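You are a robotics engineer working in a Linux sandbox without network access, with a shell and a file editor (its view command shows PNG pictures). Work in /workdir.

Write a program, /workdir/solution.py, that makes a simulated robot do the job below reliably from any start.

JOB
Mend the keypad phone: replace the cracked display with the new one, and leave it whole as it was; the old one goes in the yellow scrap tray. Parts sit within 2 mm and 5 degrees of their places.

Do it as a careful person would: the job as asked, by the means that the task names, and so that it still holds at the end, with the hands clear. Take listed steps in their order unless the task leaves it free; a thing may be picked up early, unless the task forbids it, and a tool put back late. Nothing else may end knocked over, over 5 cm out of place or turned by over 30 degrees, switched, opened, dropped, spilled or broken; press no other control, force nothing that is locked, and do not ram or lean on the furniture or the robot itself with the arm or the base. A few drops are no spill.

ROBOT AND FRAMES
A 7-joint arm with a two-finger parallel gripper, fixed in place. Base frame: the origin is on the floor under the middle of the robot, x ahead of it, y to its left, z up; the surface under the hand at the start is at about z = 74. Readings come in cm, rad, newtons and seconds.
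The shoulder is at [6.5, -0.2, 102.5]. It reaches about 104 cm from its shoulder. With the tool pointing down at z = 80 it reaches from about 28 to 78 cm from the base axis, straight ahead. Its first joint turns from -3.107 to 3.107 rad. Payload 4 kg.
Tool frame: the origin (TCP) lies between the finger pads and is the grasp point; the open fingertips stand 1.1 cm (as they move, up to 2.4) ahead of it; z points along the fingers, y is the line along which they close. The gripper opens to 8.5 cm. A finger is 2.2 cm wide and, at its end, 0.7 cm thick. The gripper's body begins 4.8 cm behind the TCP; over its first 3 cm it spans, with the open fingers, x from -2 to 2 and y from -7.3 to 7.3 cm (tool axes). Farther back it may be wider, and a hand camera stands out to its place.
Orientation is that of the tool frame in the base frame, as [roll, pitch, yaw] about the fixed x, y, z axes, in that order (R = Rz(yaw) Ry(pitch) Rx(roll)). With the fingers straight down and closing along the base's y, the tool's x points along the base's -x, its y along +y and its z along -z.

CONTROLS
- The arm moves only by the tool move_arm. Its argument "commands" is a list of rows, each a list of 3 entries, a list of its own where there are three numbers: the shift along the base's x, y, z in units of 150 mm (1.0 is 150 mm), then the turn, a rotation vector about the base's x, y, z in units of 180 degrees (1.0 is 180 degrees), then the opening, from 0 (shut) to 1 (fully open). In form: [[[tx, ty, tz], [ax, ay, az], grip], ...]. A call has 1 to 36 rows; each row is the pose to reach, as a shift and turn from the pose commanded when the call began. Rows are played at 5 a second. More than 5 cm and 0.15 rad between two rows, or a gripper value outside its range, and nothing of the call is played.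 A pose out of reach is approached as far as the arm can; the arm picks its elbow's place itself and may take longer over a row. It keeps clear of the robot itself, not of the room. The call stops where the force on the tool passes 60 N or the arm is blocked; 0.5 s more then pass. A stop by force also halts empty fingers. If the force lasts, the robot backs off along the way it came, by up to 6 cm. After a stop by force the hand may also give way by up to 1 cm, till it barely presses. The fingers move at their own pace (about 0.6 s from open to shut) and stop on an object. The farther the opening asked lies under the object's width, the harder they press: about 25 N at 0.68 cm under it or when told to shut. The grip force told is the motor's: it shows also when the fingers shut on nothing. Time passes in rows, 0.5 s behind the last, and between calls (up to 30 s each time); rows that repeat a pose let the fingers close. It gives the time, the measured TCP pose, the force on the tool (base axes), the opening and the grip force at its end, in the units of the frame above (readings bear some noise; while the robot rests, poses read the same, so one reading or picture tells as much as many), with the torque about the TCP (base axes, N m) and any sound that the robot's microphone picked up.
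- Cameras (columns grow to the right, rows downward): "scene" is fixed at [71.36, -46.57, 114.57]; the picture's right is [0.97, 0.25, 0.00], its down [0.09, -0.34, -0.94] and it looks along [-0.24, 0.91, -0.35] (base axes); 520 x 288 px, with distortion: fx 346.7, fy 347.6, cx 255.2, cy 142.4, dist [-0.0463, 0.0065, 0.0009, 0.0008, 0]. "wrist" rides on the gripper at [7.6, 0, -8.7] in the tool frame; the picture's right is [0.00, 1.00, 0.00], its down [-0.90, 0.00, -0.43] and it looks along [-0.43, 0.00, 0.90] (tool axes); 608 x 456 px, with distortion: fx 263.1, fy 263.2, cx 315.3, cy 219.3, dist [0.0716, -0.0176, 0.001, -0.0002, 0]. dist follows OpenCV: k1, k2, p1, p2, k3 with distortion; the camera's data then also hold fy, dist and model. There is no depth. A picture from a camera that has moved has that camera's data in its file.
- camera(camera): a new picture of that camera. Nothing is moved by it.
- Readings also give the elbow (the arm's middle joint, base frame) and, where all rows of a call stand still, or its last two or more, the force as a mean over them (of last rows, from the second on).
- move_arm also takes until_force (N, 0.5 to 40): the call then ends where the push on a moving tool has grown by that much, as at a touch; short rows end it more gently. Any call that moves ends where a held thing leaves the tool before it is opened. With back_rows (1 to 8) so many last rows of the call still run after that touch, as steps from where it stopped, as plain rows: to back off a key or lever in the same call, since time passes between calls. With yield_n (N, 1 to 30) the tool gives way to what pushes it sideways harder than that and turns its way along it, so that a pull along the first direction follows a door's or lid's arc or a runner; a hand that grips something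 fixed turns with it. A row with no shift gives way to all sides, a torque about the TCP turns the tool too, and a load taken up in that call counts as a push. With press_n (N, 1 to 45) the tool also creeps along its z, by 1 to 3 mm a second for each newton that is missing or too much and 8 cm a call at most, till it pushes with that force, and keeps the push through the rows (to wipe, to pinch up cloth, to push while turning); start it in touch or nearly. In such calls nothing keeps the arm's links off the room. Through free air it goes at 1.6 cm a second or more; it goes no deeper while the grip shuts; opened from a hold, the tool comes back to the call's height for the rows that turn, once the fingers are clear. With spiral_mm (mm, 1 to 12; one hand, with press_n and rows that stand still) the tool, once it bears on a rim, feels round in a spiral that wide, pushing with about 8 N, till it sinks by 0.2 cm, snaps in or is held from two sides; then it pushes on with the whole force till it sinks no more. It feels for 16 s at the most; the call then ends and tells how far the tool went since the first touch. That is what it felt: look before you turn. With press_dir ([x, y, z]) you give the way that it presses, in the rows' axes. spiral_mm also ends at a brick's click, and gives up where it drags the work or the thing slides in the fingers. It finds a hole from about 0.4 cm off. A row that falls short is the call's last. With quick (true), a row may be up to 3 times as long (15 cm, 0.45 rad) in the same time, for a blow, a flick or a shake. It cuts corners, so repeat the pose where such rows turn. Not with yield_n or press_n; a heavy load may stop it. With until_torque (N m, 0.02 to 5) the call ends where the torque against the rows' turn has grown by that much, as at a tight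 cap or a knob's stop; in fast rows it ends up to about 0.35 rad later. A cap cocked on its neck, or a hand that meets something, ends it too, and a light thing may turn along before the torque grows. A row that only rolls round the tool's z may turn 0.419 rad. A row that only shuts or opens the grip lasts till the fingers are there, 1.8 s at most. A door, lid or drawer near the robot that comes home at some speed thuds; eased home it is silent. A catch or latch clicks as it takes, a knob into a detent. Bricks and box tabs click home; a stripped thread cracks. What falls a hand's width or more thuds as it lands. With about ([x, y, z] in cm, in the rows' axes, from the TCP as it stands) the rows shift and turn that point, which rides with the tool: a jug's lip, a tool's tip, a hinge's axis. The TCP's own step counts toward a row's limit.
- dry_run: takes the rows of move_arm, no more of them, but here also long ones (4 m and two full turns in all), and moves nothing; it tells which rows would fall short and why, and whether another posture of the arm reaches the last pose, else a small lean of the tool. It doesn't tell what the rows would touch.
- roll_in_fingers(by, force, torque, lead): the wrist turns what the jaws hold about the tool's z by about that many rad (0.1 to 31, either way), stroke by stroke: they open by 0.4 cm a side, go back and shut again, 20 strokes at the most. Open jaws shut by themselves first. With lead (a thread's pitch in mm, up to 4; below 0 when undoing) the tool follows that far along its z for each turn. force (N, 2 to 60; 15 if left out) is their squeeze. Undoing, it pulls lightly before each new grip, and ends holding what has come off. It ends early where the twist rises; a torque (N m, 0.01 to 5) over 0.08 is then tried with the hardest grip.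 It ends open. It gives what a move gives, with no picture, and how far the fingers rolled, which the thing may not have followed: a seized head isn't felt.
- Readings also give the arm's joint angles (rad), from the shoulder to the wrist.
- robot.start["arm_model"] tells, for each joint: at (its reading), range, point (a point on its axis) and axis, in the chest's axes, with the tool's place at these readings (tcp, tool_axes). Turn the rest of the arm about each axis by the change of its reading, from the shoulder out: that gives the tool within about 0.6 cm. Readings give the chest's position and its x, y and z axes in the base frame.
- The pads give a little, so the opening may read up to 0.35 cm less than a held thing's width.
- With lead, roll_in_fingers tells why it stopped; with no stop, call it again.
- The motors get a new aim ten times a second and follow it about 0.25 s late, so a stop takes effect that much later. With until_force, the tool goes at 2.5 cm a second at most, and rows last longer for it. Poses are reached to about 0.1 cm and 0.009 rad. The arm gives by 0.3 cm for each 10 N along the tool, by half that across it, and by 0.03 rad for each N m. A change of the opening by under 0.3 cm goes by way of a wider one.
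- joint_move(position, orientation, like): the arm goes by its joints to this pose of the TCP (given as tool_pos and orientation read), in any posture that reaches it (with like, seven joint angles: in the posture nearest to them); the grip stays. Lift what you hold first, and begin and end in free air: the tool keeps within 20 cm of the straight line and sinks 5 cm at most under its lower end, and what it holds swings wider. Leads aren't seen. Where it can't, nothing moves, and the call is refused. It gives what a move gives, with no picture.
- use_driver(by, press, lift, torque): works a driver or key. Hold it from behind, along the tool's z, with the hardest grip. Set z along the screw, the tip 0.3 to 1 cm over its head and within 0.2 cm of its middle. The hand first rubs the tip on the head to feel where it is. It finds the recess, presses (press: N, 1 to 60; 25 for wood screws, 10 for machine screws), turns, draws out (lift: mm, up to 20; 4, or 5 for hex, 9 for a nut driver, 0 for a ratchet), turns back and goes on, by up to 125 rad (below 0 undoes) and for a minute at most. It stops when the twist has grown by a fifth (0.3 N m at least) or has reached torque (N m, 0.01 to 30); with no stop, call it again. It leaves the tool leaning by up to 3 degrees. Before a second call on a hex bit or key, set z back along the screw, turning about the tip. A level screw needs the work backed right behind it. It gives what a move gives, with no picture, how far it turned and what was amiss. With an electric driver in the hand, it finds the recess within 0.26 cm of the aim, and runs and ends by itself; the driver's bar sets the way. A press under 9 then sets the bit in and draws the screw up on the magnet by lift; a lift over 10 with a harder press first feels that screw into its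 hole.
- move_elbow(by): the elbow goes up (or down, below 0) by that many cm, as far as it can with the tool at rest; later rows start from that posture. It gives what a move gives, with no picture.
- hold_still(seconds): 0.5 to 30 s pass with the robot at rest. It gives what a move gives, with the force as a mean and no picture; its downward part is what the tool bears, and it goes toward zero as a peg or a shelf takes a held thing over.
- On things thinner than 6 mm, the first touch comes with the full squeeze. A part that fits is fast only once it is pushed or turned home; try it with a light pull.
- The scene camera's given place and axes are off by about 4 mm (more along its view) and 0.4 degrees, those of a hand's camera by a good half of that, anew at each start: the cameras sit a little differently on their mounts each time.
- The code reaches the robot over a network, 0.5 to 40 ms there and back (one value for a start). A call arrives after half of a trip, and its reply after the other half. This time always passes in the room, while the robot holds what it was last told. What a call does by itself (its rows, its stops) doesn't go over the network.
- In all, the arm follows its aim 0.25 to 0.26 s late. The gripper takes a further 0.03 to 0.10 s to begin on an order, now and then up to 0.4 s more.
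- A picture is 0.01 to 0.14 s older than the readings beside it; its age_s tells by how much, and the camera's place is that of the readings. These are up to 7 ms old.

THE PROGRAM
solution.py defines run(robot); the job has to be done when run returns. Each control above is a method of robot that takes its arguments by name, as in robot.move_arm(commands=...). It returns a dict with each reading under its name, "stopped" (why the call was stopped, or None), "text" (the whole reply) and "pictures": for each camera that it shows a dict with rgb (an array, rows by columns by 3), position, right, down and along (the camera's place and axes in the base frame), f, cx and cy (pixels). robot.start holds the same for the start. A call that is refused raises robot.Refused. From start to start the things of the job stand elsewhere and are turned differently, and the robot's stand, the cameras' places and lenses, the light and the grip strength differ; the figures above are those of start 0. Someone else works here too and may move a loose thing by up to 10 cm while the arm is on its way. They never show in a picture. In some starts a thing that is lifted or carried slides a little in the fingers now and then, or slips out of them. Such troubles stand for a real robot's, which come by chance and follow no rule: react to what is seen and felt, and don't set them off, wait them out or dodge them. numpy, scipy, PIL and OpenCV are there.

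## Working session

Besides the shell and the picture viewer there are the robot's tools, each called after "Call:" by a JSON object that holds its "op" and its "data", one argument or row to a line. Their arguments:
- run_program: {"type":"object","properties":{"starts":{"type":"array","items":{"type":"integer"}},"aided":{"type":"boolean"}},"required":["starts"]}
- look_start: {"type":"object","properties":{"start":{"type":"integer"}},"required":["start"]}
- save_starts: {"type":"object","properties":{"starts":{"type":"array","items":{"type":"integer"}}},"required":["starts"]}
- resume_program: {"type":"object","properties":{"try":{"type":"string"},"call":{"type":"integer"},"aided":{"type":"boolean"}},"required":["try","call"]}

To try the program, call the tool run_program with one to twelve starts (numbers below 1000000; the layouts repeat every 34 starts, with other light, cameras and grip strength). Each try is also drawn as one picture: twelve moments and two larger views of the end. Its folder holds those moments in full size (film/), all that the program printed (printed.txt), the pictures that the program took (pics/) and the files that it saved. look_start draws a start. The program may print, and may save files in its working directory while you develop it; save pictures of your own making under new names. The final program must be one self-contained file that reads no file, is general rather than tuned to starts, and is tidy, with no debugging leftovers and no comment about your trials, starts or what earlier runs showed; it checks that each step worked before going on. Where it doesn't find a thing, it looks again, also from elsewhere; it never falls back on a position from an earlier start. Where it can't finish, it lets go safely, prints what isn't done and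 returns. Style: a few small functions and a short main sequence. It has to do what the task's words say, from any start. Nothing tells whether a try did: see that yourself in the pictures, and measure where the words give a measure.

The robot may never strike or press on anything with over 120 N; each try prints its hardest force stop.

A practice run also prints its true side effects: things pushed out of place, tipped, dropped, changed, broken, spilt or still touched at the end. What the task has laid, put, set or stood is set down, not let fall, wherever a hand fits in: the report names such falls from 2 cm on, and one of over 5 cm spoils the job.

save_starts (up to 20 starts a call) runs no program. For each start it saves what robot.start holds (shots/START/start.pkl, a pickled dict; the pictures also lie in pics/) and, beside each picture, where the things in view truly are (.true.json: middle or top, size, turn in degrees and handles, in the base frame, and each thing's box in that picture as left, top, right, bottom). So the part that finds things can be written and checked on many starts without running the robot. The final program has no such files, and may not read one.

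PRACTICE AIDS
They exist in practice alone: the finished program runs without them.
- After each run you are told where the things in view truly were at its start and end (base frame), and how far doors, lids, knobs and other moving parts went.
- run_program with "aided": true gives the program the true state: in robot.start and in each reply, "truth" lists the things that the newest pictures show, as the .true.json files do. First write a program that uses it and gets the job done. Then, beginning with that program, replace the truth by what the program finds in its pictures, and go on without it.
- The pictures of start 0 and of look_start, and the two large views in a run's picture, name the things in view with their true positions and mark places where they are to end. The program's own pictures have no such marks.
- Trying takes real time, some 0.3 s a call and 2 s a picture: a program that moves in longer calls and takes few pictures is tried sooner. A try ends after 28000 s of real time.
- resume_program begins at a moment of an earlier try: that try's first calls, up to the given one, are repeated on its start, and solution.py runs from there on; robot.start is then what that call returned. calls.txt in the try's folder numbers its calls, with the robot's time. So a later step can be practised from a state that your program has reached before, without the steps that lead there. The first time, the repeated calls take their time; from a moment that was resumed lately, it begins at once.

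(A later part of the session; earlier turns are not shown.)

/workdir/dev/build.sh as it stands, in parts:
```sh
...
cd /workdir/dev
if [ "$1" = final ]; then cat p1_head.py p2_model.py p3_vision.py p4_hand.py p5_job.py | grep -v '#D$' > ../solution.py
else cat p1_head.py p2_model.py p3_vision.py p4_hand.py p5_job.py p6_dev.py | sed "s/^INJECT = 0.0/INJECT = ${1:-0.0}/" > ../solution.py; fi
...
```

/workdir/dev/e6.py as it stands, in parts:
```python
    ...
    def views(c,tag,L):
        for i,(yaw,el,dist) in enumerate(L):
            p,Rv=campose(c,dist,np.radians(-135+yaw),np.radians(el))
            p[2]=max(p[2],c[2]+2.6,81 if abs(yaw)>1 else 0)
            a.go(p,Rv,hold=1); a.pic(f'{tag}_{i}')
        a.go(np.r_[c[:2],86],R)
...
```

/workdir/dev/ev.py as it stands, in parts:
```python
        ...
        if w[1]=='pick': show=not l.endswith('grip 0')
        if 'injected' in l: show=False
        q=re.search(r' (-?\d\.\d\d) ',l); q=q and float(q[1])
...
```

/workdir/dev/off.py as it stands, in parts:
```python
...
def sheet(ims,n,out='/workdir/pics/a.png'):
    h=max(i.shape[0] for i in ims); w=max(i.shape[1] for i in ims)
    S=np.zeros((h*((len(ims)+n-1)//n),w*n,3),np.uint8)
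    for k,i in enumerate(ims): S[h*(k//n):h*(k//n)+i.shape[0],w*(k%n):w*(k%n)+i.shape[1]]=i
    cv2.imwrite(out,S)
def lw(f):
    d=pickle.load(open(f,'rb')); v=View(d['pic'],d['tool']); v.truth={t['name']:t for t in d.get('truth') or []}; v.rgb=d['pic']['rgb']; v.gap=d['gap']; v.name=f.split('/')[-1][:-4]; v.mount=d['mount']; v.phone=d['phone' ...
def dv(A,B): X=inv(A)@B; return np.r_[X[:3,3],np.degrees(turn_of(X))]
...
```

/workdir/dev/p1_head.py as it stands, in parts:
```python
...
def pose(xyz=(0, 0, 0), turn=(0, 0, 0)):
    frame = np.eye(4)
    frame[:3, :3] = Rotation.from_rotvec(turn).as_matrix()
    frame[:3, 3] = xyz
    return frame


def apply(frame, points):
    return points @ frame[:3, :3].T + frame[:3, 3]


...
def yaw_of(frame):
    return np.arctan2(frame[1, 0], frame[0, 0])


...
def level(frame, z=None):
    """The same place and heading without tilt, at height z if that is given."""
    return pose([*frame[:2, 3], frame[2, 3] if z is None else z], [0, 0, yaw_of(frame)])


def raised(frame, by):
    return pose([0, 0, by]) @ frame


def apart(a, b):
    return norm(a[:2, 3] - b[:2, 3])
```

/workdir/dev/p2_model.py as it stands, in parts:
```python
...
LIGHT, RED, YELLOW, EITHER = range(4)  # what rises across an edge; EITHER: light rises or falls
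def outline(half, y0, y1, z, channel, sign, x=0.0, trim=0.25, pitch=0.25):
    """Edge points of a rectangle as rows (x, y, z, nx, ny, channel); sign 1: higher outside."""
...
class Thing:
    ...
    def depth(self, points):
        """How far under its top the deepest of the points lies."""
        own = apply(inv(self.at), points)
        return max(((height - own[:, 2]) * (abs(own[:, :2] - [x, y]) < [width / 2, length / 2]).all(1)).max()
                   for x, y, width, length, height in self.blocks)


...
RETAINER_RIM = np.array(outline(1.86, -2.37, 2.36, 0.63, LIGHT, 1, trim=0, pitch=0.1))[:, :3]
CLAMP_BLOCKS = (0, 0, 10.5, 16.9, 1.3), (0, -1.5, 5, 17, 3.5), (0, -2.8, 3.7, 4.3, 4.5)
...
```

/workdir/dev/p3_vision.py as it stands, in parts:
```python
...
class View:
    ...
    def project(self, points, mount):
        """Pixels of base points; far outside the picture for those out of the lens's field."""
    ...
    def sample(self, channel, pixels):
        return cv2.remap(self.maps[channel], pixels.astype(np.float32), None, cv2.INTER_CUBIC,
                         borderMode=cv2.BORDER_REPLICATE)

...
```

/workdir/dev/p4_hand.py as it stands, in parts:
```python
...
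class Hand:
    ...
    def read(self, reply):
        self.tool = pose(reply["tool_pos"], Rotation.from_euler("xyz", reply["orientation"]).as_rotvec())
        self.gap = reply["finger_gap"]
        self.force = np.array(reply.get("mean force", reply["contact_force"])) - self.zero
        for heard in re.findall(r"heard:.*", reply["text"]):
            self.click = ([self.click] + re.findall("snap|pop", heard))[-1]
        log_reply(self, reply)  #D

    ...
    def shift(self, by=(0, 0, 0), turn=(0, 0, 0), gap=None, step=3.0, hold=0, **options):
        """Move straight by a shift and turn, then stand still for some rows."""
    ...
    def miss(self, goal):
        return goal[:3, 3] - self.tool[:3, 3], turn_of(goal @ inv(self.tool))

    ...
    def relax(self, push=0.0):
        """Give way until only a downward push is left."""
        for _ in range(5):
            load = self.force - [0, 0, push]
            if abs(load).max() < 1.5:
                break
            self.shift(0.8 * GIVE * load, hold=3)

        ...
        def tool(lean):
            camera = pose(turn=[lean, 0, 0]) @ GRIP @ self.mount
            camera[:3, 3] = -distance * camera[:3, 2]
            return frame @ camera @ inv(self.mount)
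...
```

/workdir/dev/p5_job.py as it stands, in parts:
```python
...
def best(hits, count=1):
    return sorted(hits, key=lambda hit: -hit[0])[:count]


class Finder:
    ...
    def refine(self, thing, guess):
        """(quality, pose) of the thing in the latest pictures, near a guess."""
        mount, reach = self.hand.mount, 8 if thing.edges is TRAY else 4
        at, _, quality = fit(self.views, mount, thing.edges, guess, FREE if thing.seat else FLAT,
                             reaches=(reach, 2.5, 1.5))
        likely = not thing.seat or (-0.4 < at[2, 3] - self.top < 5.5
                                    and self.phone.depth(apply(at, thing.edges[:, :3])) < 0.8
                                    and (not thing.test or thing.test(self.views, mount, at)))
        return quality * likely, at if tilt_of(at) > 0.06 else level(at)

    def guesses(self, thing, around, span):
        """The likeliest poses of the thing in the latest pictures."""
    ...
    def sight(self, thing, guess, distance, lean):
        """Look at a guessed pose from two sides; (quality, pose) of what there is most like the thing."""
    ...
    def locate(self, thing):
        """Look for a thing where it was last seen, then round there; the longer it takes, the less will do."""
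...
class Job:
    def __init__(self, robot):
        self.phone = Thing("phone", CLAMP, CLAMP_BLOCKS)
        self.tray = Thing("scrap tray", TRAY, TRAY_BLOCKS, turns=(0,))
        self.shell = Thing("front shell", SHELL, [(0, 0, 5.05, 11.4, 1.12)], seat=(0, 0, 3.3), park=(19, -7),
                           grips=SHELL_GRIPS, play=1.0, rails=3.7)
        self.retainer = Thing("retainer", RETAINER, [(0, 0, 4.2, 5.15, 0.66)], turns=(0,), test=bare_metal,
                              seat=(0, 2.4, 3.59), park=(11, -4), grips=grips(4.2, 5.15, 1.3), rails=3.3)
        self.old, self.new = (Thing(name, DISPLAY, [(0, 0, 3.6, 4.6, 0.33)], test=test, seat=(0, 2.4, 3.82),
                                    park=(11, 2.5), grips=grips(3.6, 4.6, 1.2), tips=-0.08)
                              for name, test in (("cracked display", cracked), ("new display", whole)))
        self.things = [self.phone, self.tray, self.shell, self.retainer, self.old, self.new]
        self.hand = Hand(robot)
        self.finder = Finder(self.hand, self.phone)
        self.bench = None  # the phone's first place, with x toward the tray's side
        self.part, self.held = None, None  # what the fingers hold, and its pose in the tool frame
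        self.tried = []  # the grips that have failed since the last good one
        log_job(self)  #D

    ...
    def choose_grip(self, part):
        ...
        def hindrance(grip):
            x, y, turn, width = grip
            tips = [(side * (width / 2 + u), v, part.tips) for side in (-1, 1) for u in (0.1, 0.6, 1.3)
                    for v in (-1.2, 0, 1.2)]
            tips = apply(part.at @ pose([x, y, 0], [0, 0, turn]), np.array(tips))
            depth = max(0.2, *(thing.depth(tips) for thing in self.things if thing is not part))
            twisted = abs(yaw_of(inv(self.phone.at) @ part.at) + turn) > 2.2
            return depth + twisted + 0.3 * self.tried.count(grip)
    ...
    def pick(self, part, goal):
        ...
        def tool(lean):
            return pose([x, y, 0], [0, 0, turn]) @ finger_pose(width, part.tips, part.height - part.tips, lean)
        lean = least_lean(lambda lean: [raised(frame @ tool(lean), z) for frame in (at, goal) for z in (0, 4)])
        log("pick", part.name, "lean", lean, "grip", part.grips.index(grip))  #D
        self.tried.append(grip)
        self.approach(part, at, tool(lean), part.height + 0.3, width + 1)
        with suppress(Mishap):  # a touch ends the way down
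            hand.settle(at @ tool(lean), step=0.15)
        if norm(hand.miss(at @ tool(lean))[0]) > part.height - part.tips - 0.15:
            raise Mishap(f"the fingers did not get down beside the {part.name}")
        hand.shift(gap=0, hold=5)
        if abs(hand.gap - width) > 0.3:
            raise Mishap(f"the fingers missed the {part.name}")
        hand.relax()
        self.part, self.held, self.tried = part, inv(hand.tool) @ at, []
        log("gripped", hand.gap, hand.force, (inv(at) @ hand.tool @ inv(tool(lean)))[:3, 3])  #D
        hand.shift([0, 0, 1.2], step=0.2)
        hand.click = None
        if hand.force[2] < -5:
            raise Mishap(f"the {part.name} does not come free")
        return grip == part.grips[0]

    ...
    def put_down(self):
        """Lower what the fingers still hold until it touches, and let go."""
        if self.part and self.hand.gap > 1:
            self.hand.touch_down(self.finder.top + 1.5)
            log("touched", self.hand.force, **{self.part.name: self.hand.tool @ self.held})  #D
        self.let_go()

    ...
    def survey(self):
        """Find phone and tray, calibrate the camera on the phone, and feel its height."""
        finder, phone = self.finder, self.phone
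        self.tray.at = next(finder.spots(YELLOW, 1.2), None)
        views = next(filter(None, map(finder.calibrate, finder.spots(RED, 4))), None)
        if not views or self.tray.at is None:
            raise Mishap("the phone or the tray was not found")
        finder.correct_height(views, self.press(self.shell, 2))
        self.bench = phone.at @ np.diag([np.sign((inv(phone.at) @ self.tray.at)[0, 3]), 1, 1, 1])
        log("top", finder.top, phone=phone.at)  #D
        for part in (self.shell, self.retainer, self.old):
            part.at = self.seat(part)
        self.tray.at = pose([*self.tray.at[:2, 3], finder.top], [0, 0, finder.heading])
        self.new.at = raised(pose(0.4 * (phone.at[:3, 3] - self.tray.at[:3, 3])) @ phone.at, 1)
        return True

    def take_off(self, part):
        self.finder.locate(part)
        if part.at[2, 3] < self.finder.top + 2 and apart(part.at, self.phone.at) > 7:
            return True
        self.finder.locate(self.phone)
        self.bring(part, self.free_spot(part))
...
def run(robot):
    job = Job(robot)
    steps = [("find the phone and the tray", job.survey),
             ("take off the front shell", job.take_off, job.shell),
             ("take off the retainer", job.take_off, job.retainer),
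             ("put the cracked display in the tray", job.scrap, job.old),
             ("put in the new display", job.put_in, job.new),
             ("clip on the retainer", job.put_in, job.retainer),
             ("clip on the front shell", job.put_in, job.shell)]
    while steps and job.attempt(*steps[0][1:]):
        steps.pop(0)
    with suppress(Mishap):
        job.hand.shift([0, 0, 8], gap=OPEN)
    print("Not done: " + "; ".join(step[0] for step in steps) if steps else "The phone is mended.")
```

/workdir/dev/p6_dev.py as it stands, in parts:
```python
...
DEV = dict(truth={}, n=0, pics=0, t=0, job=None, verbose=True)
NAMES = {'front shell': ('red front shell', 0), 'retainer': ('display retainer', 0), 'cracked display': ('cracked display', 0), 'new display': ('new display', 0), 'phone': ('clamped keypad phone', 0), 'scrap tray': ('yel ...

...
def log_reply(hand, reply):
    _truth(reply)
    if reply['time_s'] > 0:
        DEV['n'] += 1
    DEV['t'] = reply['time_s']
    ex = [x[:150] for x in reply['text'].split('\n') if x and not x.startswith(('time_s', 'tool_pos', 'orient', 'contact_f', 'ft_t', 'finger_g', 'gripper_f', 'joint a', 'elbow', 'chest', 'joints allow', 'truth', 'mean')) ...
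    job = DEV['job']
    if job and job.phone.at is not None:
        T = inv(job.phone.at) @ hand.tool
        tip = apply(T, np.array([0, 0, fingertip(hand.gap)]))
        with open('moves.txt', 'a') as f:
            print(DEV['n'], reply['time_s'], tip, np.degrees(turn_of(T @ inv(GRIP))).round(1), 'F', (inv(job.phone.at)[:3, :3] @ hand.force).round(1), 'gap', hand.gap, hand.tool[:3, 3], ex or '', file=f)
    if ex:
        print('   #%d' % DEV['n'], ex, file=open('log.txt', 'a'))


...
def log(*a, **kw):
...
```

```bash
cd /workdir; python dev/ev.py 018 | grep -v "sight phone\|was not found" | cut -c1-150
```

```text
== 018_start40 The phone is mended. 620
  #90 INJECT retainer [ 5.7 -0.9] -> [ 6.1 -1. 1.3] yaw 0.00 tilt 29
  #127 MISHAP the retainer has moved
  #143 pick retainer lean 0.00 grip 1
   #159 MOVED display retainer [41.6, 31.7, 74.6] [41.6, 31.7, 74.3] -46.0 -45.0 0
  #235 INJECT new display [-6.9 2.7] -> [-4.6 2.8 1.6] yaw 7.00 tilt 0
  #255 pick new display lean 0.00 grip 3
  #354 INJECT retainer [2.9 0.7] -> [3.3 1.2 3.1] yaw 0.00 tilt 44
  #448 pick retainer lean 0.00 grip 3
   ppss {'score': '0.51', 'calibration': 0.85, 'stays': 0.29, 'top': '73.98', 'held': 0.83}
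== 018_start41 Not done: clip on the retainer; clip on the front shell 624
  #209 INJECT retainer [ 4.6 -0.2] -> [ 4.6 -0.1 1.7] yaw -1.00 tilt 0
  #259 sight retainer 27 29 0.47 rel [29.69 -3.89 4.51] [-11.8 79.5 -11.5] ERR [25.08 -3.81 3.09] yaw -55.7 tilt 0
  #315 sight retainer 27 29 0.54 rel [29.77 -3.98 4.07] [-4.7 79.6 -2.7] ERR [25.18 -3.9 2.64] yaw -23.7 tilt 0
  #359 sight retainer 27 29 0.63 rel [ 4.31 -0.71 2.52] [-3.2 2.4 -0.3] ERR [-0.27 -0.58 1.09] yaw 0.5 tilt 0
  #377 sight retainer 27 29 0.54 rel [29.75 -3.11 4.32] [ 3.8 80.3 4.5] ERR [25.16 -3.06 2.89] yaw 30.4 tilt 0
  #397 sight retainer 17 29 0.49 rel [4.37 0.19 4.44] [29.4 -1.7 -0.3] ERR [-0.21 0.31 3.02] yaw 0.2 tilt 0
  #397 sight retainer 17 29 0.54 rel [4.35 0.19 4.23] [28.3 1. -0.1] ERR [-0.24 0.3 2.81] yaw 1.0 tilt 0
  #421 sight retainer 27 29 0.73 rel [-0.02 3.03 2.77] [-3.5 -4.7 0.2] ERR [-4.6 3.16 1.35] yaw 1.2 tilt 0
  #453 sight retainer 17 29 0.49 rel [4.36 0.2 4.64] [29.9 1. 0. ] ERR [-0.22 0.33 3.21] yaw 1.1 tilt 0
  #453 sight retainer 17 29 0.52 rel [4.38 0.18 4.43] [28.6 0.2 0. ] ERR [-0.21 0.32 3. ] yaw 0.9 tilt 0
  #533 sight retainer 27 29 0.74 rel [4.66 0.56 0.37] [ 3.2 -3.4 -1.3] ERR [ 0.08 0.68 -1.06] yaw -0.6 tilt 0
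  #596 sight retainer 27 29 0.52 rel [ 4.34 -0.66 2.42] [ 0. 0. -0.6] ERR [-0.24 -0.54 1. ] yaw 0.2 tilt 0
  #614 sight retainer 27 29 0.56 rel [30.2 -3. 1.59] [-3.3 80.3 -0.1] ERR [25.62 -2.96 0.16] yaw -11.0 tilt 0
   pp {'score': '0.53', 'calibration': 0.87, 'stays': 0.65, 'top': '73.98', 'held': 0.99}
== 018_start42 The phone is mended. 576
  #59 INJECT front shell [ 5.7 -2. ] -> [ 6. -2. 1.6] yaw 0.00 tilt 26
  #79 pick front shell lean 0.00 grip 3
  #209 INJECT new display [-2.4 0.8] -> [-10.3 1.7 0.2] yaw 4.00 tilt 0
  #285 INJECT retainer [3.9 0.2] -> [6.2 0.7 1.3] yaw 0.00 tilt 28
   #317 MOVED display retainer [45.1, 56.2, 75.3] [46.4, 55.5, 74.3] -45.0 -40.0 0
   #318 ['stops so far: 1, the hardest at 60 N', 'stopped in row 2: the force on the tool passed its limit at 60 N (the readings are from after the st
  #318 MISHAP row 2: the force on the tool passed its limit at 60 N (the readings are from after the stop)
   #319 ['stops so far: 1, the hardest at 60 N']
   #320 ['stops so far: 1, the hardest at 60 N']
   #321 ['stops so far: 1, the hardest at 60 N']
   #322 ['stops so far: 1, the hardest at 60 N']
   #323 ['stops so far: 1, the hardest at 60 N']
   #325 ['stops so far: 1, the hardest at 60 N']
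   #326 ['stops so far: 1, the hardest at 60 N']
   #328 ['stops so far: 1, the hardest at 60 N']
   #329 ['stops so far: 1, the hardest at 60 N']
   #331 ['stops so far: 1, the hardest at 60 N']
   #332 ['stops so far: 1, the hardest at 60 N']
  #333 pick retainer lean 0.12 grip 3
   #334 ['stops so far: 1, the hardest at 60 N']
   #335 ['stops so far: 1, the hardest at 60 N']
   #336 ['stops so far: 1, the hardest at 60 N']
   #337 ['stops so far: 1, the hardest at 60 N']
   #338 ['stops so far: 1, the hardest at 60 N']
   #339 ['stops so far: 1, the hardest at 60 N']
   #341 ['stops so far: 1, the hardest at 60 N']
   #342 ['stops so far: 1, the hardest at 60 N']
   #343 ['stops so far: 1, the hardest at 60 N']
   #344 ['stops so far: 1, the hardest at 60 N']
   #345 ['stops so far: 1, the hardest at 60 N']
   #346 ['stops so far: 1, the hardest at 60 N']
   #347 ['stops so far: 1, the hardest at 60 N']
   #348 ['stops so far: 1, the hardest at 60 N']
   #349 ['stops so far: 1, the hardest at 60 N']
   #351 ['stops so far: 1, the hardest at 60 N']
   #352 ['stops so far: 1, the hardest at 60 N']
   #353 ['stops so far: 1, the hardest at 60 N']
   #354 ['stops so far: 1, the hardest at 60 N']
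   #355 ['stops so far: 1, the hardest at 60 N']
   #357 ['stops so far: 1, the hardest at 60 N']
   #358 ['stops so far: 1, the hardest at 60 N']
   #360 ['stops so far: 1, the hardest at 60 N']
   #361 ['stops so far: 1, the hardest at 60 N']
   #363 ['stops so far: 1, the hardest at 60 N']
   #364 ['stops so far: 1, the hardest at 60 N']
   #366 ['stops so far: 1, the hardest at 60 N']
   #367 ['stops so far: 1, the hardest at 60 N']
   #368 ['stops so far: 1, the hardest at 60 N']
   #369 ['stops so far: 1, the hardest at 60 N']
   #370 ['stops so far: 1, the hardest at 60 N']
   #372 ['stops so far: 1, the hardest at 60 N']
   #373 ['stops so far: 1, the hardest at 60 N']
   #374 ['stops so far: 1, the hardest at 60 N']
   #375 ['stops so far: 1, the hardest at 60 N']
   #376 ['stops so far: 1, the hardest at 60 N']
   #377 ['stops so far: 1, the hardest at 60 N']
   #378 ['stops so far: 1, the hardest at 60 N']
   #380 ['stops so far: 1, the hardest at 60 N']
   #381 ['stops so far: 1, the hardest at 60 N']
   #382 ['stops so far: 1, the hardest at 60 N']
   #383 ['stops so far: 1, the hardest at 60 N']
   #384 ['stops so far: 1, the hardest at 60 N']
   #385 ['stops so far: 1, the hardest at 60 N']
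   #386 ['stops so far: 1, the hardest at 60 N']
   #387 ['stops so far: 1, the hardest at 60 N']
   #388 ['heard: snap', 'stops so far: 1, the hardest at 60 N']
   #389 ['stops so far: 1, the hardest at 60 N']
   #390 ['stops so far: 1, the hardest at 60 N']
   #391 ['stops so far: 1, the hardest at 60 N']
   #392 ['stops so far: 1, the hardest at 60 N']
   #393 ['stops so far: 1, the hardest at 60 N']
   #394 ['stops so far: 1, the hardest at 60 N']
   #395 ['stops so far: 1, the hardest at 60 N']
   #396 ['stops so far: 1, the hardest at 60 N']
   #397 ['stops so far: 1, the hardest at 60 N']
   #398 ['stops so far: 1, the hardest at 60 N']
   #399 ['stops so far: 1, the hardest at 60 N']
   #400 ['stops so far: 1, the hardest at 60 N']
   #401 ['stops so far: 1, the hardest at 60 N']
   #402 ['stops so far: 1, the hardest at 60 N']
   #404 ['stops so far: 1, the hardest at 60 N']
   #405 ['stops so far: 1, the hardest at 60 N']
   #407 ['stops so far: 1, the hardest at 60 N']
   #408 ['stops so far: 1, the hardest at 60 N']
   #409 ['stops so far: 1, the hardest at 60 N']
   #410 ['stops so far: 1, the hardest at 60 N']
   #411 ['stops so far: 1, the hardest at 60 N']
   #413 ['stops so far: 1, the hardest at 60 N']
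   #414 ['stops so far: 1, the hardest at 60 N']
   #415 ['stops so far: 1, the hardest at 60 N']
   #416 ['stops so far: 1, the hardest at 60 N']
   #417 ['stops so far: 1, the hardest at 60 N']
   #418 ['stops so far: 1, the hardest at 60 N']
   #419 ['stops so far: 1, the hardest at 60 N']
   #420 ['stops so far: 1, the hardest at 60 N']
   #421 ['stops so far: 1, the hardest at 60 N']
   #422 ['stops so far: 1, the hardest at 60 N']
   #423 ['stops so far: 1, the hardest at 60 N']
   #424 ['stops so far: 1, the hardest at 60 N']
   #425 ['stops so far: 1, the hardest at 60 N']
   #426 ['stops so far: 1, the hardest at 60 N']
   #427 ['stops so far: 1, the hardest at 60 N']
   #428 ['stops so far: 1, the hardest at 60 N']
   #429 ['stops so far: 1, the hardest at 60 N']
   #430 ['stops so far: 1, the hardest at 60 N']
   #431 ['stops so far: 1, the hardest at 60 N']
   #432 ['stops so far: 1, the hardest at 60 N']
   #433 ['stops so far: 1, the hardest at 60 N']
   #435 ['stops so far: 1, the hardest at 60 N']
   #436 ['stops so far: 1, the hardest at 60 N']
   #438 ['stops so far: 1, the hardest at 60 N']
   #439 ['stops so far: 1, the hardest at 60 N']
   #441 ['stops so far: 1, the hardest at 60 N']
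   #442 ['stops so far: 1, the hardest at 60 N']
   #443 ['stops so far: 1, the hardest at 60 N']
   #445 ['stops so far: 1, the hardest at 60 N']
   #446 ['stops so far: 1, the hardest at 60 N']
   #447 ['stops so far: 1, the hardest at 60 N']
   #448 ['stops so far: 1, the hardest at 60 N']
   #450 ['stops so far: 1, the hardest at 60 N']
   #451 ['stops so far: 1, the hardest at 60 N']
   #452 ['stops so far: 1, the hardest at 60 N']
   #453 ['stops so far: 1, the hardest at 60 N']
   #454 ['stops so far: 1, the hardest at 60 N']
   #455 ['stops so far: 1, the hardest at 60 N']
   #456 ['stops so far: 1, the hardest at 60 N']
   #457 ['stops so far: 1, the hardest at 60 N']
  #458 INJECT front shell [ 8.5 -3.2] -> [ 8.7 -3.2 0.6] yaw 1.00 tilt 0
   #459 ['stops so far: 1, the hardest at 60 N']
   #460 ['stops so far: 1, the hardest at 60 N']
   #461 ['stops so far: 1, the hardest at 60 N']
   #462 ['stops so far: 1, the hardest at 60 N']
   #464 ['stops so far: 1, the hardest at 60 N']
   #465 ['stops so far: 1, the hardest at 60 N']
   #467 ['stops so far: 1, the hardest at 60 N']
   #468 ['stops so far: 1, the hardest at 60 N']
   #470 ['stops so far: 1, the hardest at 60 N']
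   #471 ['stops so far: 1, the hardest at 60 N']
   #473 ['stops so far: 1, the hardest at 60 N']
   #474 ['stops so far: 1, the hardest at 60 N']
   #476 ['stops so far: 1, the hardest at 60 N']
   #477 ['stops so far: 1, the hardest at 60 N']
  #478 pick front shell lean 0.00 grip 3
   #479 ['stops so far: 1, the hardest at 60 N']
   #480 ['stops so far: 1, the hardest at 60 N']
   #481 ['stops so far: 1, the hardest at 60 N']
   #482 ['stops so far: 1, the hardest at 60 N']
   #484 ['stops so far: 1, the hardest at 60 N']
   #485 ['stops so far: 1, the hardest at 60 N']
   #486 ['stops so far: 1, the hardest at 60 N']
   #487 ['stops so far: 1, the hardest at 60 N']
   #488 ['stops so far: 1, the hardest at 60 N']
   #489 ['stops so far: 1, the hardest at 60 N']
   #490 ['stops so far: 1, the hardest at 60 N']
   #492 ['stops so far: 1, the hardest at 60 N']
   #493 ['stops so far: 1, the hardest at 60 N']
   #494 ['stops so far: 1, the hardest at 60 N']
   #495 ['stops so far: 1, the hardest at 60 N']
   #496 ['stops so far: 1, the hardest at 60 N']
   #498 ['stops so far: 1, the hardest at 60 N']
   #499 ['stops so far: 1, the hardest at 60 N']
   #501 ['stops so far: 1, the hardest at 60 N']
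   #502 ['stops so far: 1, the hardest at 60 N']
   #504 ['stops so far: 1, the hardest at 60 N']
   #505 ['stops so far: 1, the hardest at 60 N']
   #507 ['stops so far: 1, the hardest at 60 N']
   #508 ['stops so far: 1, the hardest at 60 N']
   #509 ['stops so far: 1, the hardest at 60 N']
   #510 ['stops so far: 1, the hardest at 60 N']
   #512 ['stops so far: 1, the hardest at 60 N']
   #513 ['stops so far: 1, the hardest at 60 N']
   #514 ['stops so far: 1, the hardest at 60 N']
   #515 ['stops so far: 1, the hardest at 60 N']
   #516 ['stops so far: 1, the hardest at 60 N']
   #517 ['stops so far: 1, the hardest at 60 N']
   #518 ['stops so far: 1, the hardest at 60 N']
   #520 ['stops so far: 1, the hardest at 60 N']
   #521 ['stops so far: 1, the hardest at 60 N']
   #522 ['stops so far: 1, the hardest at 60 N']
   #523 ['stops so far: 1, the hardest at 60 N']
   #524 ['stops so far: 1, the hardest at 60 N']
   #525 ['stops so far: 1, the hardest at 60 N']
   #526 ['stops so far: 1, the hardest at 60 N']
   #527 ['stops so far: 1, the hardest at 60 N']
   #528 ['stops so far: 1, the hardest at 60 N']
   #529 ['stops so far: 1, the hardest at 60 N']
   #530 ['stops so far: 1, the hardest at 60 N']
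   #531 ['stops so far: 1, the hardest at 60 N']
   #532 ['heard: snap', 'stops so far: 1, the hardest at 60 N']
   #533 ['stops so far: 1, the hardest at 60 N']
   #534 ['stops so far: 1, the hardest at 60 N']
   #535 ['stops so far: 1, the hardest at 60 N']
   #536 ['stops so far: 1, the hardest at 60 N']
   #537 ['stops so far: 1, the hardest at 60 N']
   #538 ['stops so far: 1, the hardest at 60 N']
   #539 ['stops so far: 1, the hardest at 60 N']
   #540 ['stops so far: 1, the hardest at 60 N']
   #541 ['stops so far: 1, the hardest at 60 N']
   #542 ['stops so far: 1, the hardest at 60 N']
   #543 ['stops so far: 1, the hardest at 60 N']
   #544 ['stops so far: 1, the hardest at 60 N']
   #545 ['stops so far: 1, the hardest at 60 N']
   #546 ['stops so far: 1, the hardest at 60 N']
   #547 ['stops so far: 1, the hardest at 60 N']
   #549 ['stops so far: 1, the hardest at 60 N']
   #550 ['stops so far: 1, the hardest at 60 N']
   #552 ['stops so far: 1, the hardest at 60 N']
   #553 ['stops so far: 1, the hardest at 60 N']
   #554 ['stops so far: 1, the hardest at 60 N']
   #555 ['stops so far: 1, the hardest at 60 N']
   #556 ['stops so far: 1, the hardest at 60 N']
   #558 ['stops so far: 1, the hardest at 60 N']
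   #559 ['stops so far: 1, the hardest at 60 N']
   #560 ['stops so far: 1, the hardest at 60 N']
   #561 ['stops so far: 1, the hardest at 60 N']
   #562 ['stops so far: 1, the hardest at 60 N']
   #563 ['stops so far: 1, the hardest at 60 N']
   #564 ['stops so far: 1, the hardest at 60 N']
   #565 ['stops so far: 1, the hardest at 60 N']
   #566 ['stops so far: 1, the hardest at 60 N']
   #567 ['stops so far: 1, the hardest at 60 N']
   #568 ['stops so far: 1, the hardest at 60 N']
   #569 ['stops so far: 1, the hardest at 60 N']
   #570 ['stops so far: 1, the hardest at 60 N']
   #571 ['stops so far: 1, the hardest at 60 N']
   #572 ['stops so far: 1, the hardest at 60 N']
   #573 ['stops so far: 1, the hardest at 60 N']
   #574 ['stops so far: 1, the hardest at 60 N']
   #575 ['stops so far: 1, the hardest at 60 N']
   pp {'score': '0.48', 'calibration': 0.87, 'stays': 0.6, 'top': '73.99', 'held': 0.77}
== 018_start43 The phone is mended. 519
  #132 INJECT cracked display [8.1 1.9] -> [8.2 1.8 0.2] yaw 2.00 tilt 0
  #152 pick cracked display lean 0.00 grip 5
  #171 HOME MOVED
  #296 INJECT retainer [1.3 1.6] -> [3.4 2. 3.1] yaw -1.00 tilt 44
   #339 MOVED display retainer [47.6, 48.5, 77.1] [47.8, 48.5, 77.5] -46.0 -47.0 39
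  #349 held retainer 0.78 [ 0.03 -0.06 -0.64] [ 6.7 -1.1 0.5] rel [0.02 2.38 4.23] [ 6.4 -0.9 0.7] ERR [ 0.23 -0.23 -0.7 ] yaw 0.7 tilt 5
  #349 REGRIP
   #354 MOVED display retainer [48.8, 39.3, 74.8] [48.8, 39.2, 74.3] -46.0 -46.0 0
   ppss {'score': '0.54', 'calibration': 0.87, 'stays': 0.28, 'top': '73.98', 'held': 0.78}
== 018_start44 The phone is mended. 448
  #64 INJECT front shell [16.5 -6.1] -> [16.7 -6.3 0.6] yaw 1.00 tilt 0
  #98 INJECT retainer [8.2 3.2] -> [8.5 3. 0.3] yaw 1.00 tilt 0
  #209 pick retainer lean 0.00 grip 3
  #251 INJECT retainer [1.3 2.6] -> [1.4 2.4 4.1] yaw 0.00 tilt 11
  #259 OFF retainer [1.27 0.04 0.2 ] [-0.09 10.62 0.52]
  #358 INJECT front shell [ 6.1 -2.3] -> [ 6.4 -2.3 1.5] yaw 1.00 tilt 22
   ppss {'score': '0.54', 'calibration': 0.86, 'stays': 0.54, 'top': '73.97', 'held': 0.77}
== 018_start45 Not done: put in the new display; clip on the retainer; clip on the front shell 825
  #67 INJECT front shell [ 4.9 -1.9] -> [ 6.1 -2. 1.6] yaw 0.00 tilt 26
  #87 pick front shell lean 0.00 grip 3
  #163 INJECT cracked display [15.8 1.5] -> [15.8 1.4 0.2] yaw -2.00 tilt 0
  #244 INJECT new display [-5.9 2.7] -> [-8.4 2.4 0.7] yaw 188.00 tilt 180
   pp {'score': '0.52', 'calibration': 0.86, 'stays': 0.58, 'top': '73.97'}
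== 018_start46 Not done: put the cracked display in the tray; put in the new display; clip on the retainer; clip on the front shell 758
  #64 INJECT front shell [0.5 0. ] -> [0.9 0.1 4.2] yaw -8.00 tilt 18
  #116 INJECT retainer [ 7. -1.7] -> [ 6.2 -0.8 1.3] yaw 0.00 tilt 27
   #153 MOVED display retainer [47.7, 51.7, 75.3] [47.4, 51.9, 75.4] -45.0 -45.0 33
  #159 MISHAP the retainer does not come free
   #194 MOVED display retainer [47.2, 51.7, 75.4] [48.7, 50.5, 74.3] -45.0 -42.0 0
  #195 MISHAP the fingers missed the retainer
  #236 INJECT cracked display [5.5 2.1] -> [8.1 2.5 0.7] yaw 184.00 tilt 167
  #593 MISHAP the cracked display has moved
   pp {'score': '0.53', 'calibration': 0.88, 'stays': 0.21, 'top': '73.97'}
== 018_start47 Not done: put in the new display; clip on the retainer; clip on the front shell 403
  #61 INJECT front shell [ 3.9 -1.5] -> [ 6.1 -1.2 1.6] yaw 0.00 tilt 26
  #81 pick front shell lean 0.00 grip 3
  #158 INJECT cracked display [9.5 1.8] -> [9.5 1.8 0.2] yaw 0.00 tilt 0
  #232 INJECT new display [-3.9 1.1] -> [-8.7 1.7 0.2] yaw 65.00 tilt 0
  #259 MISHAP the fingers did not get down beside the new display
  #274 pick new display lean 0.00 grip 2
  #281 MISHAP the fingers did not get down beside the new display
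  #308 MISHAP the fingers did not get down beside the new display
  #323 pick new display lean 0.00 grip 2
  #331 MISHAP the fingers did not get down beside the new display
  #357 MISHAP the fingers did not get down beside the new display
  #372 pick new display lean 0.00 grip 2
  #378 MISHAP the fingers did not get down beside the new display
  #399 MISHAP the fingers did not get down beside the new display
   pp {'score': '0.52', 'calibration': 0.86, 'stays': 0.51, 'top': '74.00'}
```

```bash
cd /workdir/dev; sed -i "s/'truth', 'mean'))/'truth', 'mean', 'stops so'))/" p6_dev.py; sed -i "s/        if 'injected' in l: show=False/        if 'injected' in l or re.search(r\"\\\\[('heard: \\\\w+', )?'stops so far\",l): show=False/" ev.py; grep -n "stops so" ev.py; sed -n '/^30[5-9] /,/^320 /p' ../runs/018_start42/moves.txt | cut -c1-130; grep "^#\(29\|30\|31\)[0-9] " ../runs/018_start42/log.txt | cut -c1-160; grep "sight ret" ../runs/018_start41/log.txt | sed -n 3,9p | cut -c1-150
python - <<'EOF'
exec(open('/workdir/dev/off.py').read())
import glob
ims=[]
for f,name in (('018_start41/v220','display retainer'),('018_start41/v223','display retainer'),('018_start47/v255','new display'),('018_start45/v255','new display'),('018_start46/v250','cracked display'),('018_start42/v308','display retainer')):
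    d,n=f.split('/v'); fs=sorted(glob.glob('/workdir/runs/%s/v*.pkl'%d)); g=min(fs,key=lambda x:abs(int(x[-7:-4])-int(n)))
    v=lw(g); t=v.truth.get(name)
    c=v.project(np.array(t['centre']),v.mount).astype(int) if t else np.array([304,228])
    x,y=np.clip(c[0]-90,0,428),np.clip(c[1]-75,0,306)
    im=cv2.resize(np.ascontiguousarray(v.rgb[y:y+150,x:x+180,::-1]),None,fx=2.2,fy=2.2,interpolation=cv2.INTER_CUBIC); cv2.putText(im,d+v.name,(4,14),0,.5,(0,255,255)); ims.append(im)
sheet(ims,3)
EOF
```

```text
19:        if 'injected' in l or re.search(r"\[('heard: \w+', )?'stops so far",l): show=False
306 381.8 [6.93 0.54 6.21] [ 2.5 28.4 -0.6] F [0.3 0.4 0.8] gap 5.23 [46.18 54.85 82.  ] 
307 383.7 [6.98 0.63 2.95] [ 2.5 28.4 -0.6] F [0.  0.4 0.1] gap 5.23 [46.28 54.87 78.74] 
308 385.5 [6.64 0.62 2.06] [ 2.7 28.4 -0.6] F [0.4 0.  0.3] gap 5.23 [46.03 55.1  77.85] 
309 386.4 [6.64 0.62 2.06] [ 2.7 28.4 -0.6] F [-0.1 -0.1 -0.2] gap 5.23 [46.03 55.1  77.85] 
311 388.8 [6.25 0.67 1.53] [ 2.7 28.1 -0.7] F [ 0.6 -1.4  3.5] gap 5.23 [45.79 55.42 77.33] 
312 390.1 [6.29 0.67 1.52] [ 2.8 28.2 -0.7] F [ 1.  -0.   4.1] gap 5.23 [45.81 55.39 77.31] 
313 391.5 [6.36 0.68 1.48] [ 2.9 28.1 -0.6] F [2.  0.  4.6] gap 5.28 [45.86 55.35 77.27] 
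314 392.8 [6.34 0.69 1.45] [ 2.5 27.8 -0.9] F [ 2.8 -0.   6.3] gap 5.28 [45.85 55.38 77.24] 
315 394.2 [6.25 0.64 1.43] [ 2.8 27.8 -0.9] F [3.2 0.9 6. ] gap 5.29 [45.75 55.4  77.22] 
316 395.5 [6.15 0.6  1.3 ] [ 2.9 28.4 -0.9] F [3.5 0.4 6. ] gap 5.29 [45.66 55.43 77.08] 
317 396.8 [6.09 0.57 1.23] [ 2.3 28.4 -0.7] F [ 2.9 -0.1  4.8] gap 5.29 [45.61 55.47 77.01] 
318 397.9 [5.87 0.52 0.99] [ 2.3 28.5 -0.7] F [ 0.4 -0.9  4.4] gap 0.0 [45.53 55.47 77.07] ['stops so far: 1, the hardest at 60 N'
319 399.4 [5.81 0.59 1.14] [ 2.4 28.7 -0.6] F [-2.8  0.3 -3.6] gap 0.98 [45.55 55.54 77.23] ['stops so far: 1, the hardest at 60 N
320 400.6 [5.78 0.61 3.15] [ 2.4 28.6 -0.6] F [-3.  -0.1 -4.3] gap 0.98 [45.54 55.58 79.25] ['stops so far: 1, the hardest at 60 N
#293 sight phone 17 1 0.76 rel [-0.    0.02  0.  ] [0. 0. 0.] ERR [-0.03  0.15 -0.01] yaw -0.1 tilt 0
#293 sight phone 17 1 0.76 rel [-0.    0.02  0.  ] [0. 0. 0.] ERR [-0.03  0.15 -0.01] yaw -0.1 tilt 0
#299 sight retainer 17 17 0.82 rel [6.22 0.65 1.05] [ 1.6 19.   1.3] ERR [0.03 0.01 1.04] yaw 1.5 tilt 28
#305 sight retainer 17 29 0.97 rel [5.99 0.6  1.  ] [ 0.3 28.4 -0.1] ERR [-0.2  -0.03  0.99] yaw -0.1 tilt 28
#305 OFF retainer [ 5.99 -1.8  -2.59] [ 0.33 28.36 -0.06]
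#305 pick retainer lean 0.04 grip 0
#310 stays retainer 0.96 rel [6.01 0.61 1.  ] [ 0.3 28.4 -0. ] ERR [-0.18 -0.02  0.98] yaw -0.0 tilt 28
#318 MISHAP the hand was stopped in row 2: the force on the tool passed its limit at 60 N (the readings are from after the stop)
#101 sight retainer 17 5 1.00 rel [10.99 -3.84  0.01] [ 0.   0.  -0.3] ERR [-0.04  0.02 -0.02] yaw -0.4 tilt 0
#101 sight retainer 17 5 1.00 rel [10.99 -3.84  0.01] [ 0.   0.  -0.3] ERR [-0.04  0.02 -0.02] yaw -0.4 tilt 0
#194 sight retainer 17 5 1.00 rel [10.98 -3.83  0.05] [ 0.   0.  -0.3] ERR [-0.04  0.04  0.03] yaw -0.4 tilt 0
#194 sight retainer 17 5 1.00 rel [10.98 -3.83  0.05] [ 0.   0.  -0.3] ERR [-0.04  0.04  0.03] yaw -0.4 tilt 0
#223 sight retainer 17 29 0.00 rel [ 4.43 -0.    4.49] [ 0.  -5.8 -0.5] ERR [-0.16  0.15  3.06] yaw 0.3 tilt 0
#229 sight retainer 27 29 0.00 rel [4.42 0.22 4.44] [19.  -6.2  1.6] ERR [-0.17  0.37  3.02] yaw 1.4 tilt 0
#235 sight retainer 27 29 0.12 rel [-8.16 -4.14  5.46] [-9.1  9.4  0.9] ERR [-12.77  -3.95   4.04] yaw 1.0 tilt 0
```

View /workdir/pics/a.png

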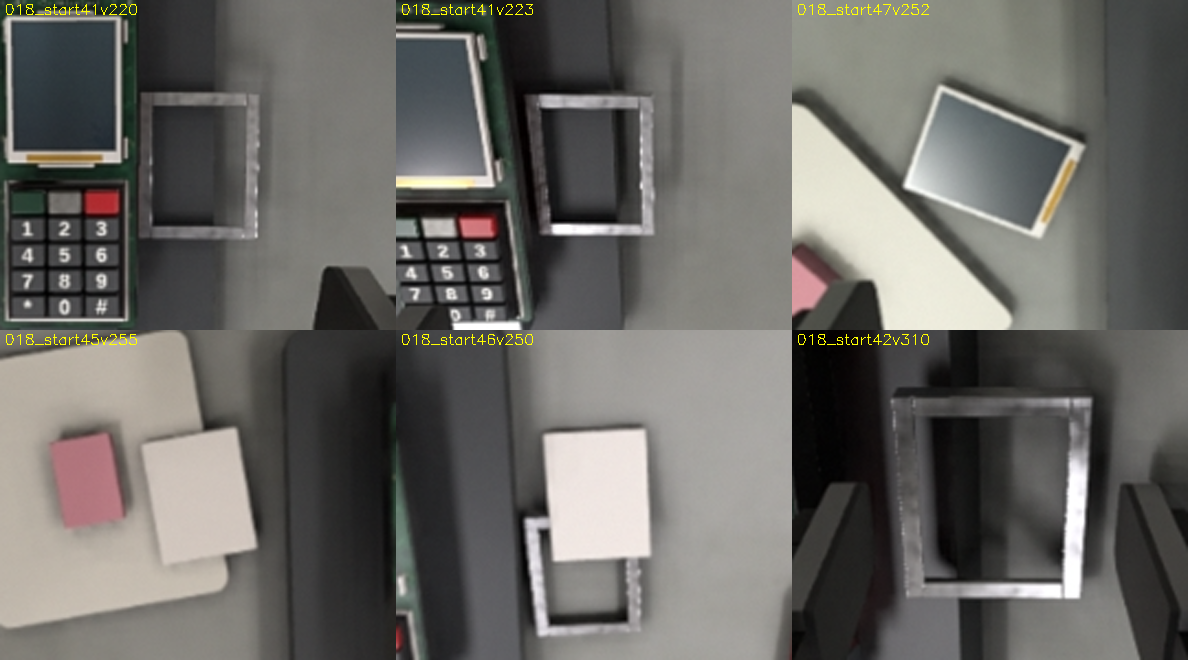

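```bash
cd /workdir/dev; grep "sight retainer 17" ../runs/018_start41/log.txt | awk '$6>0.3' | cut -c1-110 | tail -8; cat > m25.py <<'EOF'
exec(open('/workdir/dev/off.py').read())
import json,glob
rng=np.random.default_rng(0)
phone=Thing('p',None,CLAMP_BLOCKS,at=np.eye(4)); rest=Thing('r',None,[(0,0,9,10,.55)])
rests=[]
for f in glob.glob('/workdir/runs/01[2-8]*/log.txt'):
    L=[l for l in open(f) if 'sight new display' in l and l.strip().endswith('tilt 0')]
    import re
    for l in L:
        n=[np.array(x.split(),float) for x in re.findall(r'\[([-\d. e]+)\]',l)]
        if abs(n[2]).max()<.3: rests.append(pose([*n[0][:2],0],[0,0,np.radians(n[1][2])])); break
print(len(rests))
def free(at,g,us=(0.1,0.6,1.3)):
    x,y,turn,width=g
    tips=[(s*(width/2+u),v,0) for s in(-1,1) for u in us for v in(-1.2,0,1.2)]
    tips=apply(at@pose([x,y,0],[0,0,turn]),np.array(tips)); return max(phone.depth(tips),rest.depth(tips))<.1
def G(ys,xs,lat=(0,)): return [(l,y,0,3.6) for y in ys for l in lat]+[(x,l,np.pi/2,4.6) for x in xs for l in lat]
sets={'now':G((0,-1.2,1.2),(0,-.7,.7)),'wide':G((0,-1.2,1.2,-2.3,2.3),(0,-.9,.9,-1.8,1.8)),'ends':G((0,-2.3,2.3),(0,-1.8,1.8)),'wider':G((0,-1.3,1.3,-2.7,2.7),(0,-1.1,1.1,-2.2,2.2))}
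res={k:0 for k in sets}; n=0
body=np.array(outline(1.8,-2.3,2.3,0,0,1,trim=0))[:,:3]
for _ in range(4000):
    rest.at=rests[rng.integers(len(rests))]; s=rng.random(); p=(1-s)*rest.at[:3,3]+s*np.array([0,2.4,0])+[*rng.normal(0,.8,2),0]
    at=pose(p,[0,0,(1-s)*yaw_of(rest.at)+rng.normal(0,.3)])
    if max(phone.depth(apply(at,body)),rest.depth(apply(at,body)))>0: continue
    n+=1
    for k,S in sets.items(): res[k]+=any(free(at,g) for g in S)
print(n,res)
EOF
python m25.py
```

```text
#194 sight retainer 17 5 1.00 rel [10.98 -3.83  0.05] [ 0.   0.  -0.3] ERR [-0.04  0.04  0.03] yaw -0.4 tilt 0
#194 sight retainer 17 5 1.00 rel [10.98 -3.83  0.05] [ 0.   0.  -0.3] ERR [-0.04  0.04  0.03] yaw -0.4 tilt 0
#383 sight retainer 17 29 0.32 rel [30.23 -2.59  1.93] [ 1.3 83.5  2.4] ERR [25.65 -2.55  0.51] yaw 21.7 tilt 
#397 sight retainer 17 29 0.49 rel [4.37 0.19 4.44] [29.4 -1.7 -0.3] ERR [-0.21  0.31  3.02] yaw 0.2 tilt 0
#397 sight retainer 17 29 0.54 rel [4.35 0.19 4.23] [28.3  1.  -0.1] ERR [-0.24  0.3   2.81] yaw 1.0 tilt 0
#453 sight retainer 17 29 0.49 rel [4.36 0.2  4.64] [29.9  1.   0. ] ERR [-0.22  0.33  3.21] yaw 1.1 tilt 0
#453 sight retainer 17 29 0.52 rel [4.38 0.18 4.43] [28.6  0.2  0. ] ERR [-0.21  0.32  3.  ] yaw 0.9 tilt 0
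#620 sight retainer 17 29 0.35 rel [30.15 -2.78  1.3 ] [ 1.  78.1  2.7] ERR [25.57 -2.73 -0.12] yaw 12.7 tilt 
35
400 {'now': 397, 'wide': 397, 'ends': 394, 'wider': 396}
```

```bash
cd /workdir/dev; python - <<'EOF'
def sub(f, a, b, n=1):
    s=open(f).read(); assert s.count(a)>=1, (f,a); open(f,'w').write(s.replace(a,b,n))
f='p5_job.py'
sub(f,'self.phone.depth(apply(at, thing.edges[:, :3])) < 0.8','self.phone.depth(raised(at, thing.height)[None, :3, 3]) < 0.5')
sub(f,'''        self.things = [self.phone, self.tray,''','''        self.rest = Thing("display rest", None, [(0, 0, 9, 10, 0.55)])
        self.things = [self.phone, self.tray, self.rest,''')
sub(f,'''        self.new.at = raised(pose(0.4 * (phone.at[:3, 3] - self.tray.at[:3, 3])) @ phone.at, 1)
        return True
''','''        self.new.at = raised(pose(0.4 * (phone.at[:3, 3] - self.tray.at[:3, 3])) @ phone.at, 1)
        return True

    def find_spare(self):
        self.finder.locate(self.new)
        self.rest.at = level(self.new.at, self.finder.top)
        return True
''')
sub(f,'''             ("take off the front shell"''','''             ("find the new display", job.find_spare),
             ("take off the front shell"''')
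sub(f,'''            depth = max(0.2, *(thing.depth(tips) for thing in self.things if thing is not part))
''','''            depth = max(0.2, self.finder.top - tips[:, 2].min(),
                        *(thing.depth(tips) for thing in self.things if thing is not part))
''')
sub(f,'''        if norm(hand.miss(at @ tool(lean))[0]) >''','''        hand.relax()
        if norm(hand.miss(at @ tool(lean))[0]) >''')
sub(f,'hand.shift(gap=0, hold=5)','hand.shift(gap=width - 1, hold=5)')
sub(f,'if self.part and self.hand.gap > 1:','if self.part and self.hand.gap > self.hand.opening + 0.4:')
sub(f,'log("gripped", hand.gap,','log("gripped", hand.gap, DEV["grip"],')
sub('p6_dev.py',"    DEV['t'] = reply['time_s']\n","    DEV['t'], DEV['grip'] = reply['time_s'], reply['gripper_force']\n")
sub('p6_dev.py',"'phone': ('clamped","'display rest': ('display rest', 0), 'phone': ('clamped")
EOF
cat > ofind.py <<'EOF'
# offline sight on saved views: ofind.py run thing n1 n2 [guess x y z]
exec(open('/workdir/dev/off.py').read())
exec(open('/workdir/dev/p4_hand.py').read()); exec(open('/workdir/dev/p5_job.py').read())
import glob
log=lambda *a,**k:None; log_job=log
def mk(run,ns):
    vs=[lw('/workdir/runs/%s/v%03d.pkl'%(run,n)) for n in ns]
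    global Hand
    class H:
        def __init__(s,r): s.mount=vs[0].mount
    Hand=H; job=Job(None); job.phone.at=vs[0].phone; f=job.finder; f.top=vs[0].phone[2,3]; f.heading=yaw_of(vs[0].phone); f.views=vs
    return job
def osight(job,thing,guess,dist=17):
    f=job.finder; f.viewed=np.r_[raised(guess,min(thing.height,4))[:3,3],dist]
    return f.sight(thing,guess,dist,0)
EOF
python - <<'EOF'
exec(open('/workdir/dev/ofind.py').read())
import time
job=mk('018_start41',(220,223)); t=time.time()
q,at=osight(job,job.retainer,job.phone.at@pose([4.6,-.2,4.9])); print(q,dv(job.phone.at,at),time.time()-t)
job.retainer.test=None
q,at=osight(job,job.retainer,job.phone.at@pose([4.6,-.2,4.9])); print(q,dv(job.phone.at,at))
for v in job.finder.views:
    pixels = v.project(apply(at, RETAINER_RIM), v.mount)[None]
    light, red, yellow = (v.sample(c, pixels) for c in (LIGHT, RED, YELLOW)); print(np.sqrt(light.var() + np.mean(red ** 2 + yellow ** 2)) / (light.mean() + 0.01), np.sqrt(np.mean(red ** 2 + yellow ** 2)) / (light.mean() + 0.01))
EOF
```

```text
0.0 [ 4.511 -0.327  4.787  3.371 12.044 -0.812] 2.1857049465179443
1.0 [ 4.546 -0.101  1.447  0.     0.    -0.376]
0.2507258 0.03513
0.37344214 0.032157503
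```

```bash
cd /workdir/dev; cat m24.py | head -50; nproc
```

```text
from off import *
import pickle
R=pickle.load(open('ret.pkl','rb')); import collections
print(collections.Counter((t,bool(bare_metal([lw(f) for f in fs],lw(fs[0]).mount,P))) for fs,P,t,d in R))
2
```

```bash
cd /workdir/dev; cat > m26.py <<'EOF'
exec(open('/workdir/dev/ofind.py').read())
import re,os,sys
part=int(sys.argv[1]); out=[]
for d in sorted(glob.glob('/workdir/runs/01[678]_*'))[part::2]:
    run=d.split('/')[-1]; ns=sorted(int(f[-7:-4]) for f in glob.glob(d+'/v*.pkl'))
    done=set(); cnt=0
    for l in open(d+'/log.txt'):
        m=re.match(r'#(\d+) sight (retainer|new display|cracked display|phone) 17',l)
        if not m or int(m[1]) in done or cnt>11: continue
        n=int(m[1]); done.add(n)
        if m[2]=='phone' and len(done)%3: continue
        cnt+=1
        k=ns.index(n); job=mk(run,ns[k-1:k+1]); f=job.finder; v=f.views[1]
        cam=v.tool@v.mount; c=cam[:3,3]+17*cam[:3,2]; g=pose(c,[0,0,f.heading])@pose([-3,0,0])
        job.retainer.test=None
        hits=[f.refine(job.retainer,a) for a in f.guesses(job.retainer,g,8)]
        at=best(hits)[0][1]; hits+=[f.refine(job.retainer,at@pose(.43*w)) for w in (*np.eye(3)[:2],*-np.eye(3)[:2])]
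        t=v.truth.get('display retainer') or f.views[0].truth.get('display retainer'); seen=[]
        for q,at in best(hits,99):
            if q<.45 or any(apart(at,s)<1 for s in seen): continue
            seen.append(at); true=bool(t) and norm(apply(at,np.array([0,0,.33]))-t['centre'])<.9
            out.append((run,ns[k-1:k+1],q,at,true,t and t['tilt']))
pickle.dump(out,open('ret%d.pkl'%part,'wb'))
EOF
export OMP_NUM_THREADS=1; (timeout 570 python m26.py 0 & timeout 570 python m26.py 1; wait); ls -la ret?.pkl
```

```text
-rw-r--r-- 1 agent agent 47207 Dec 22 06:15 ret0.pkl
-rw-r--r-- 1 agent agent 51581 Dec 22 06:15 ret1.pkl
```

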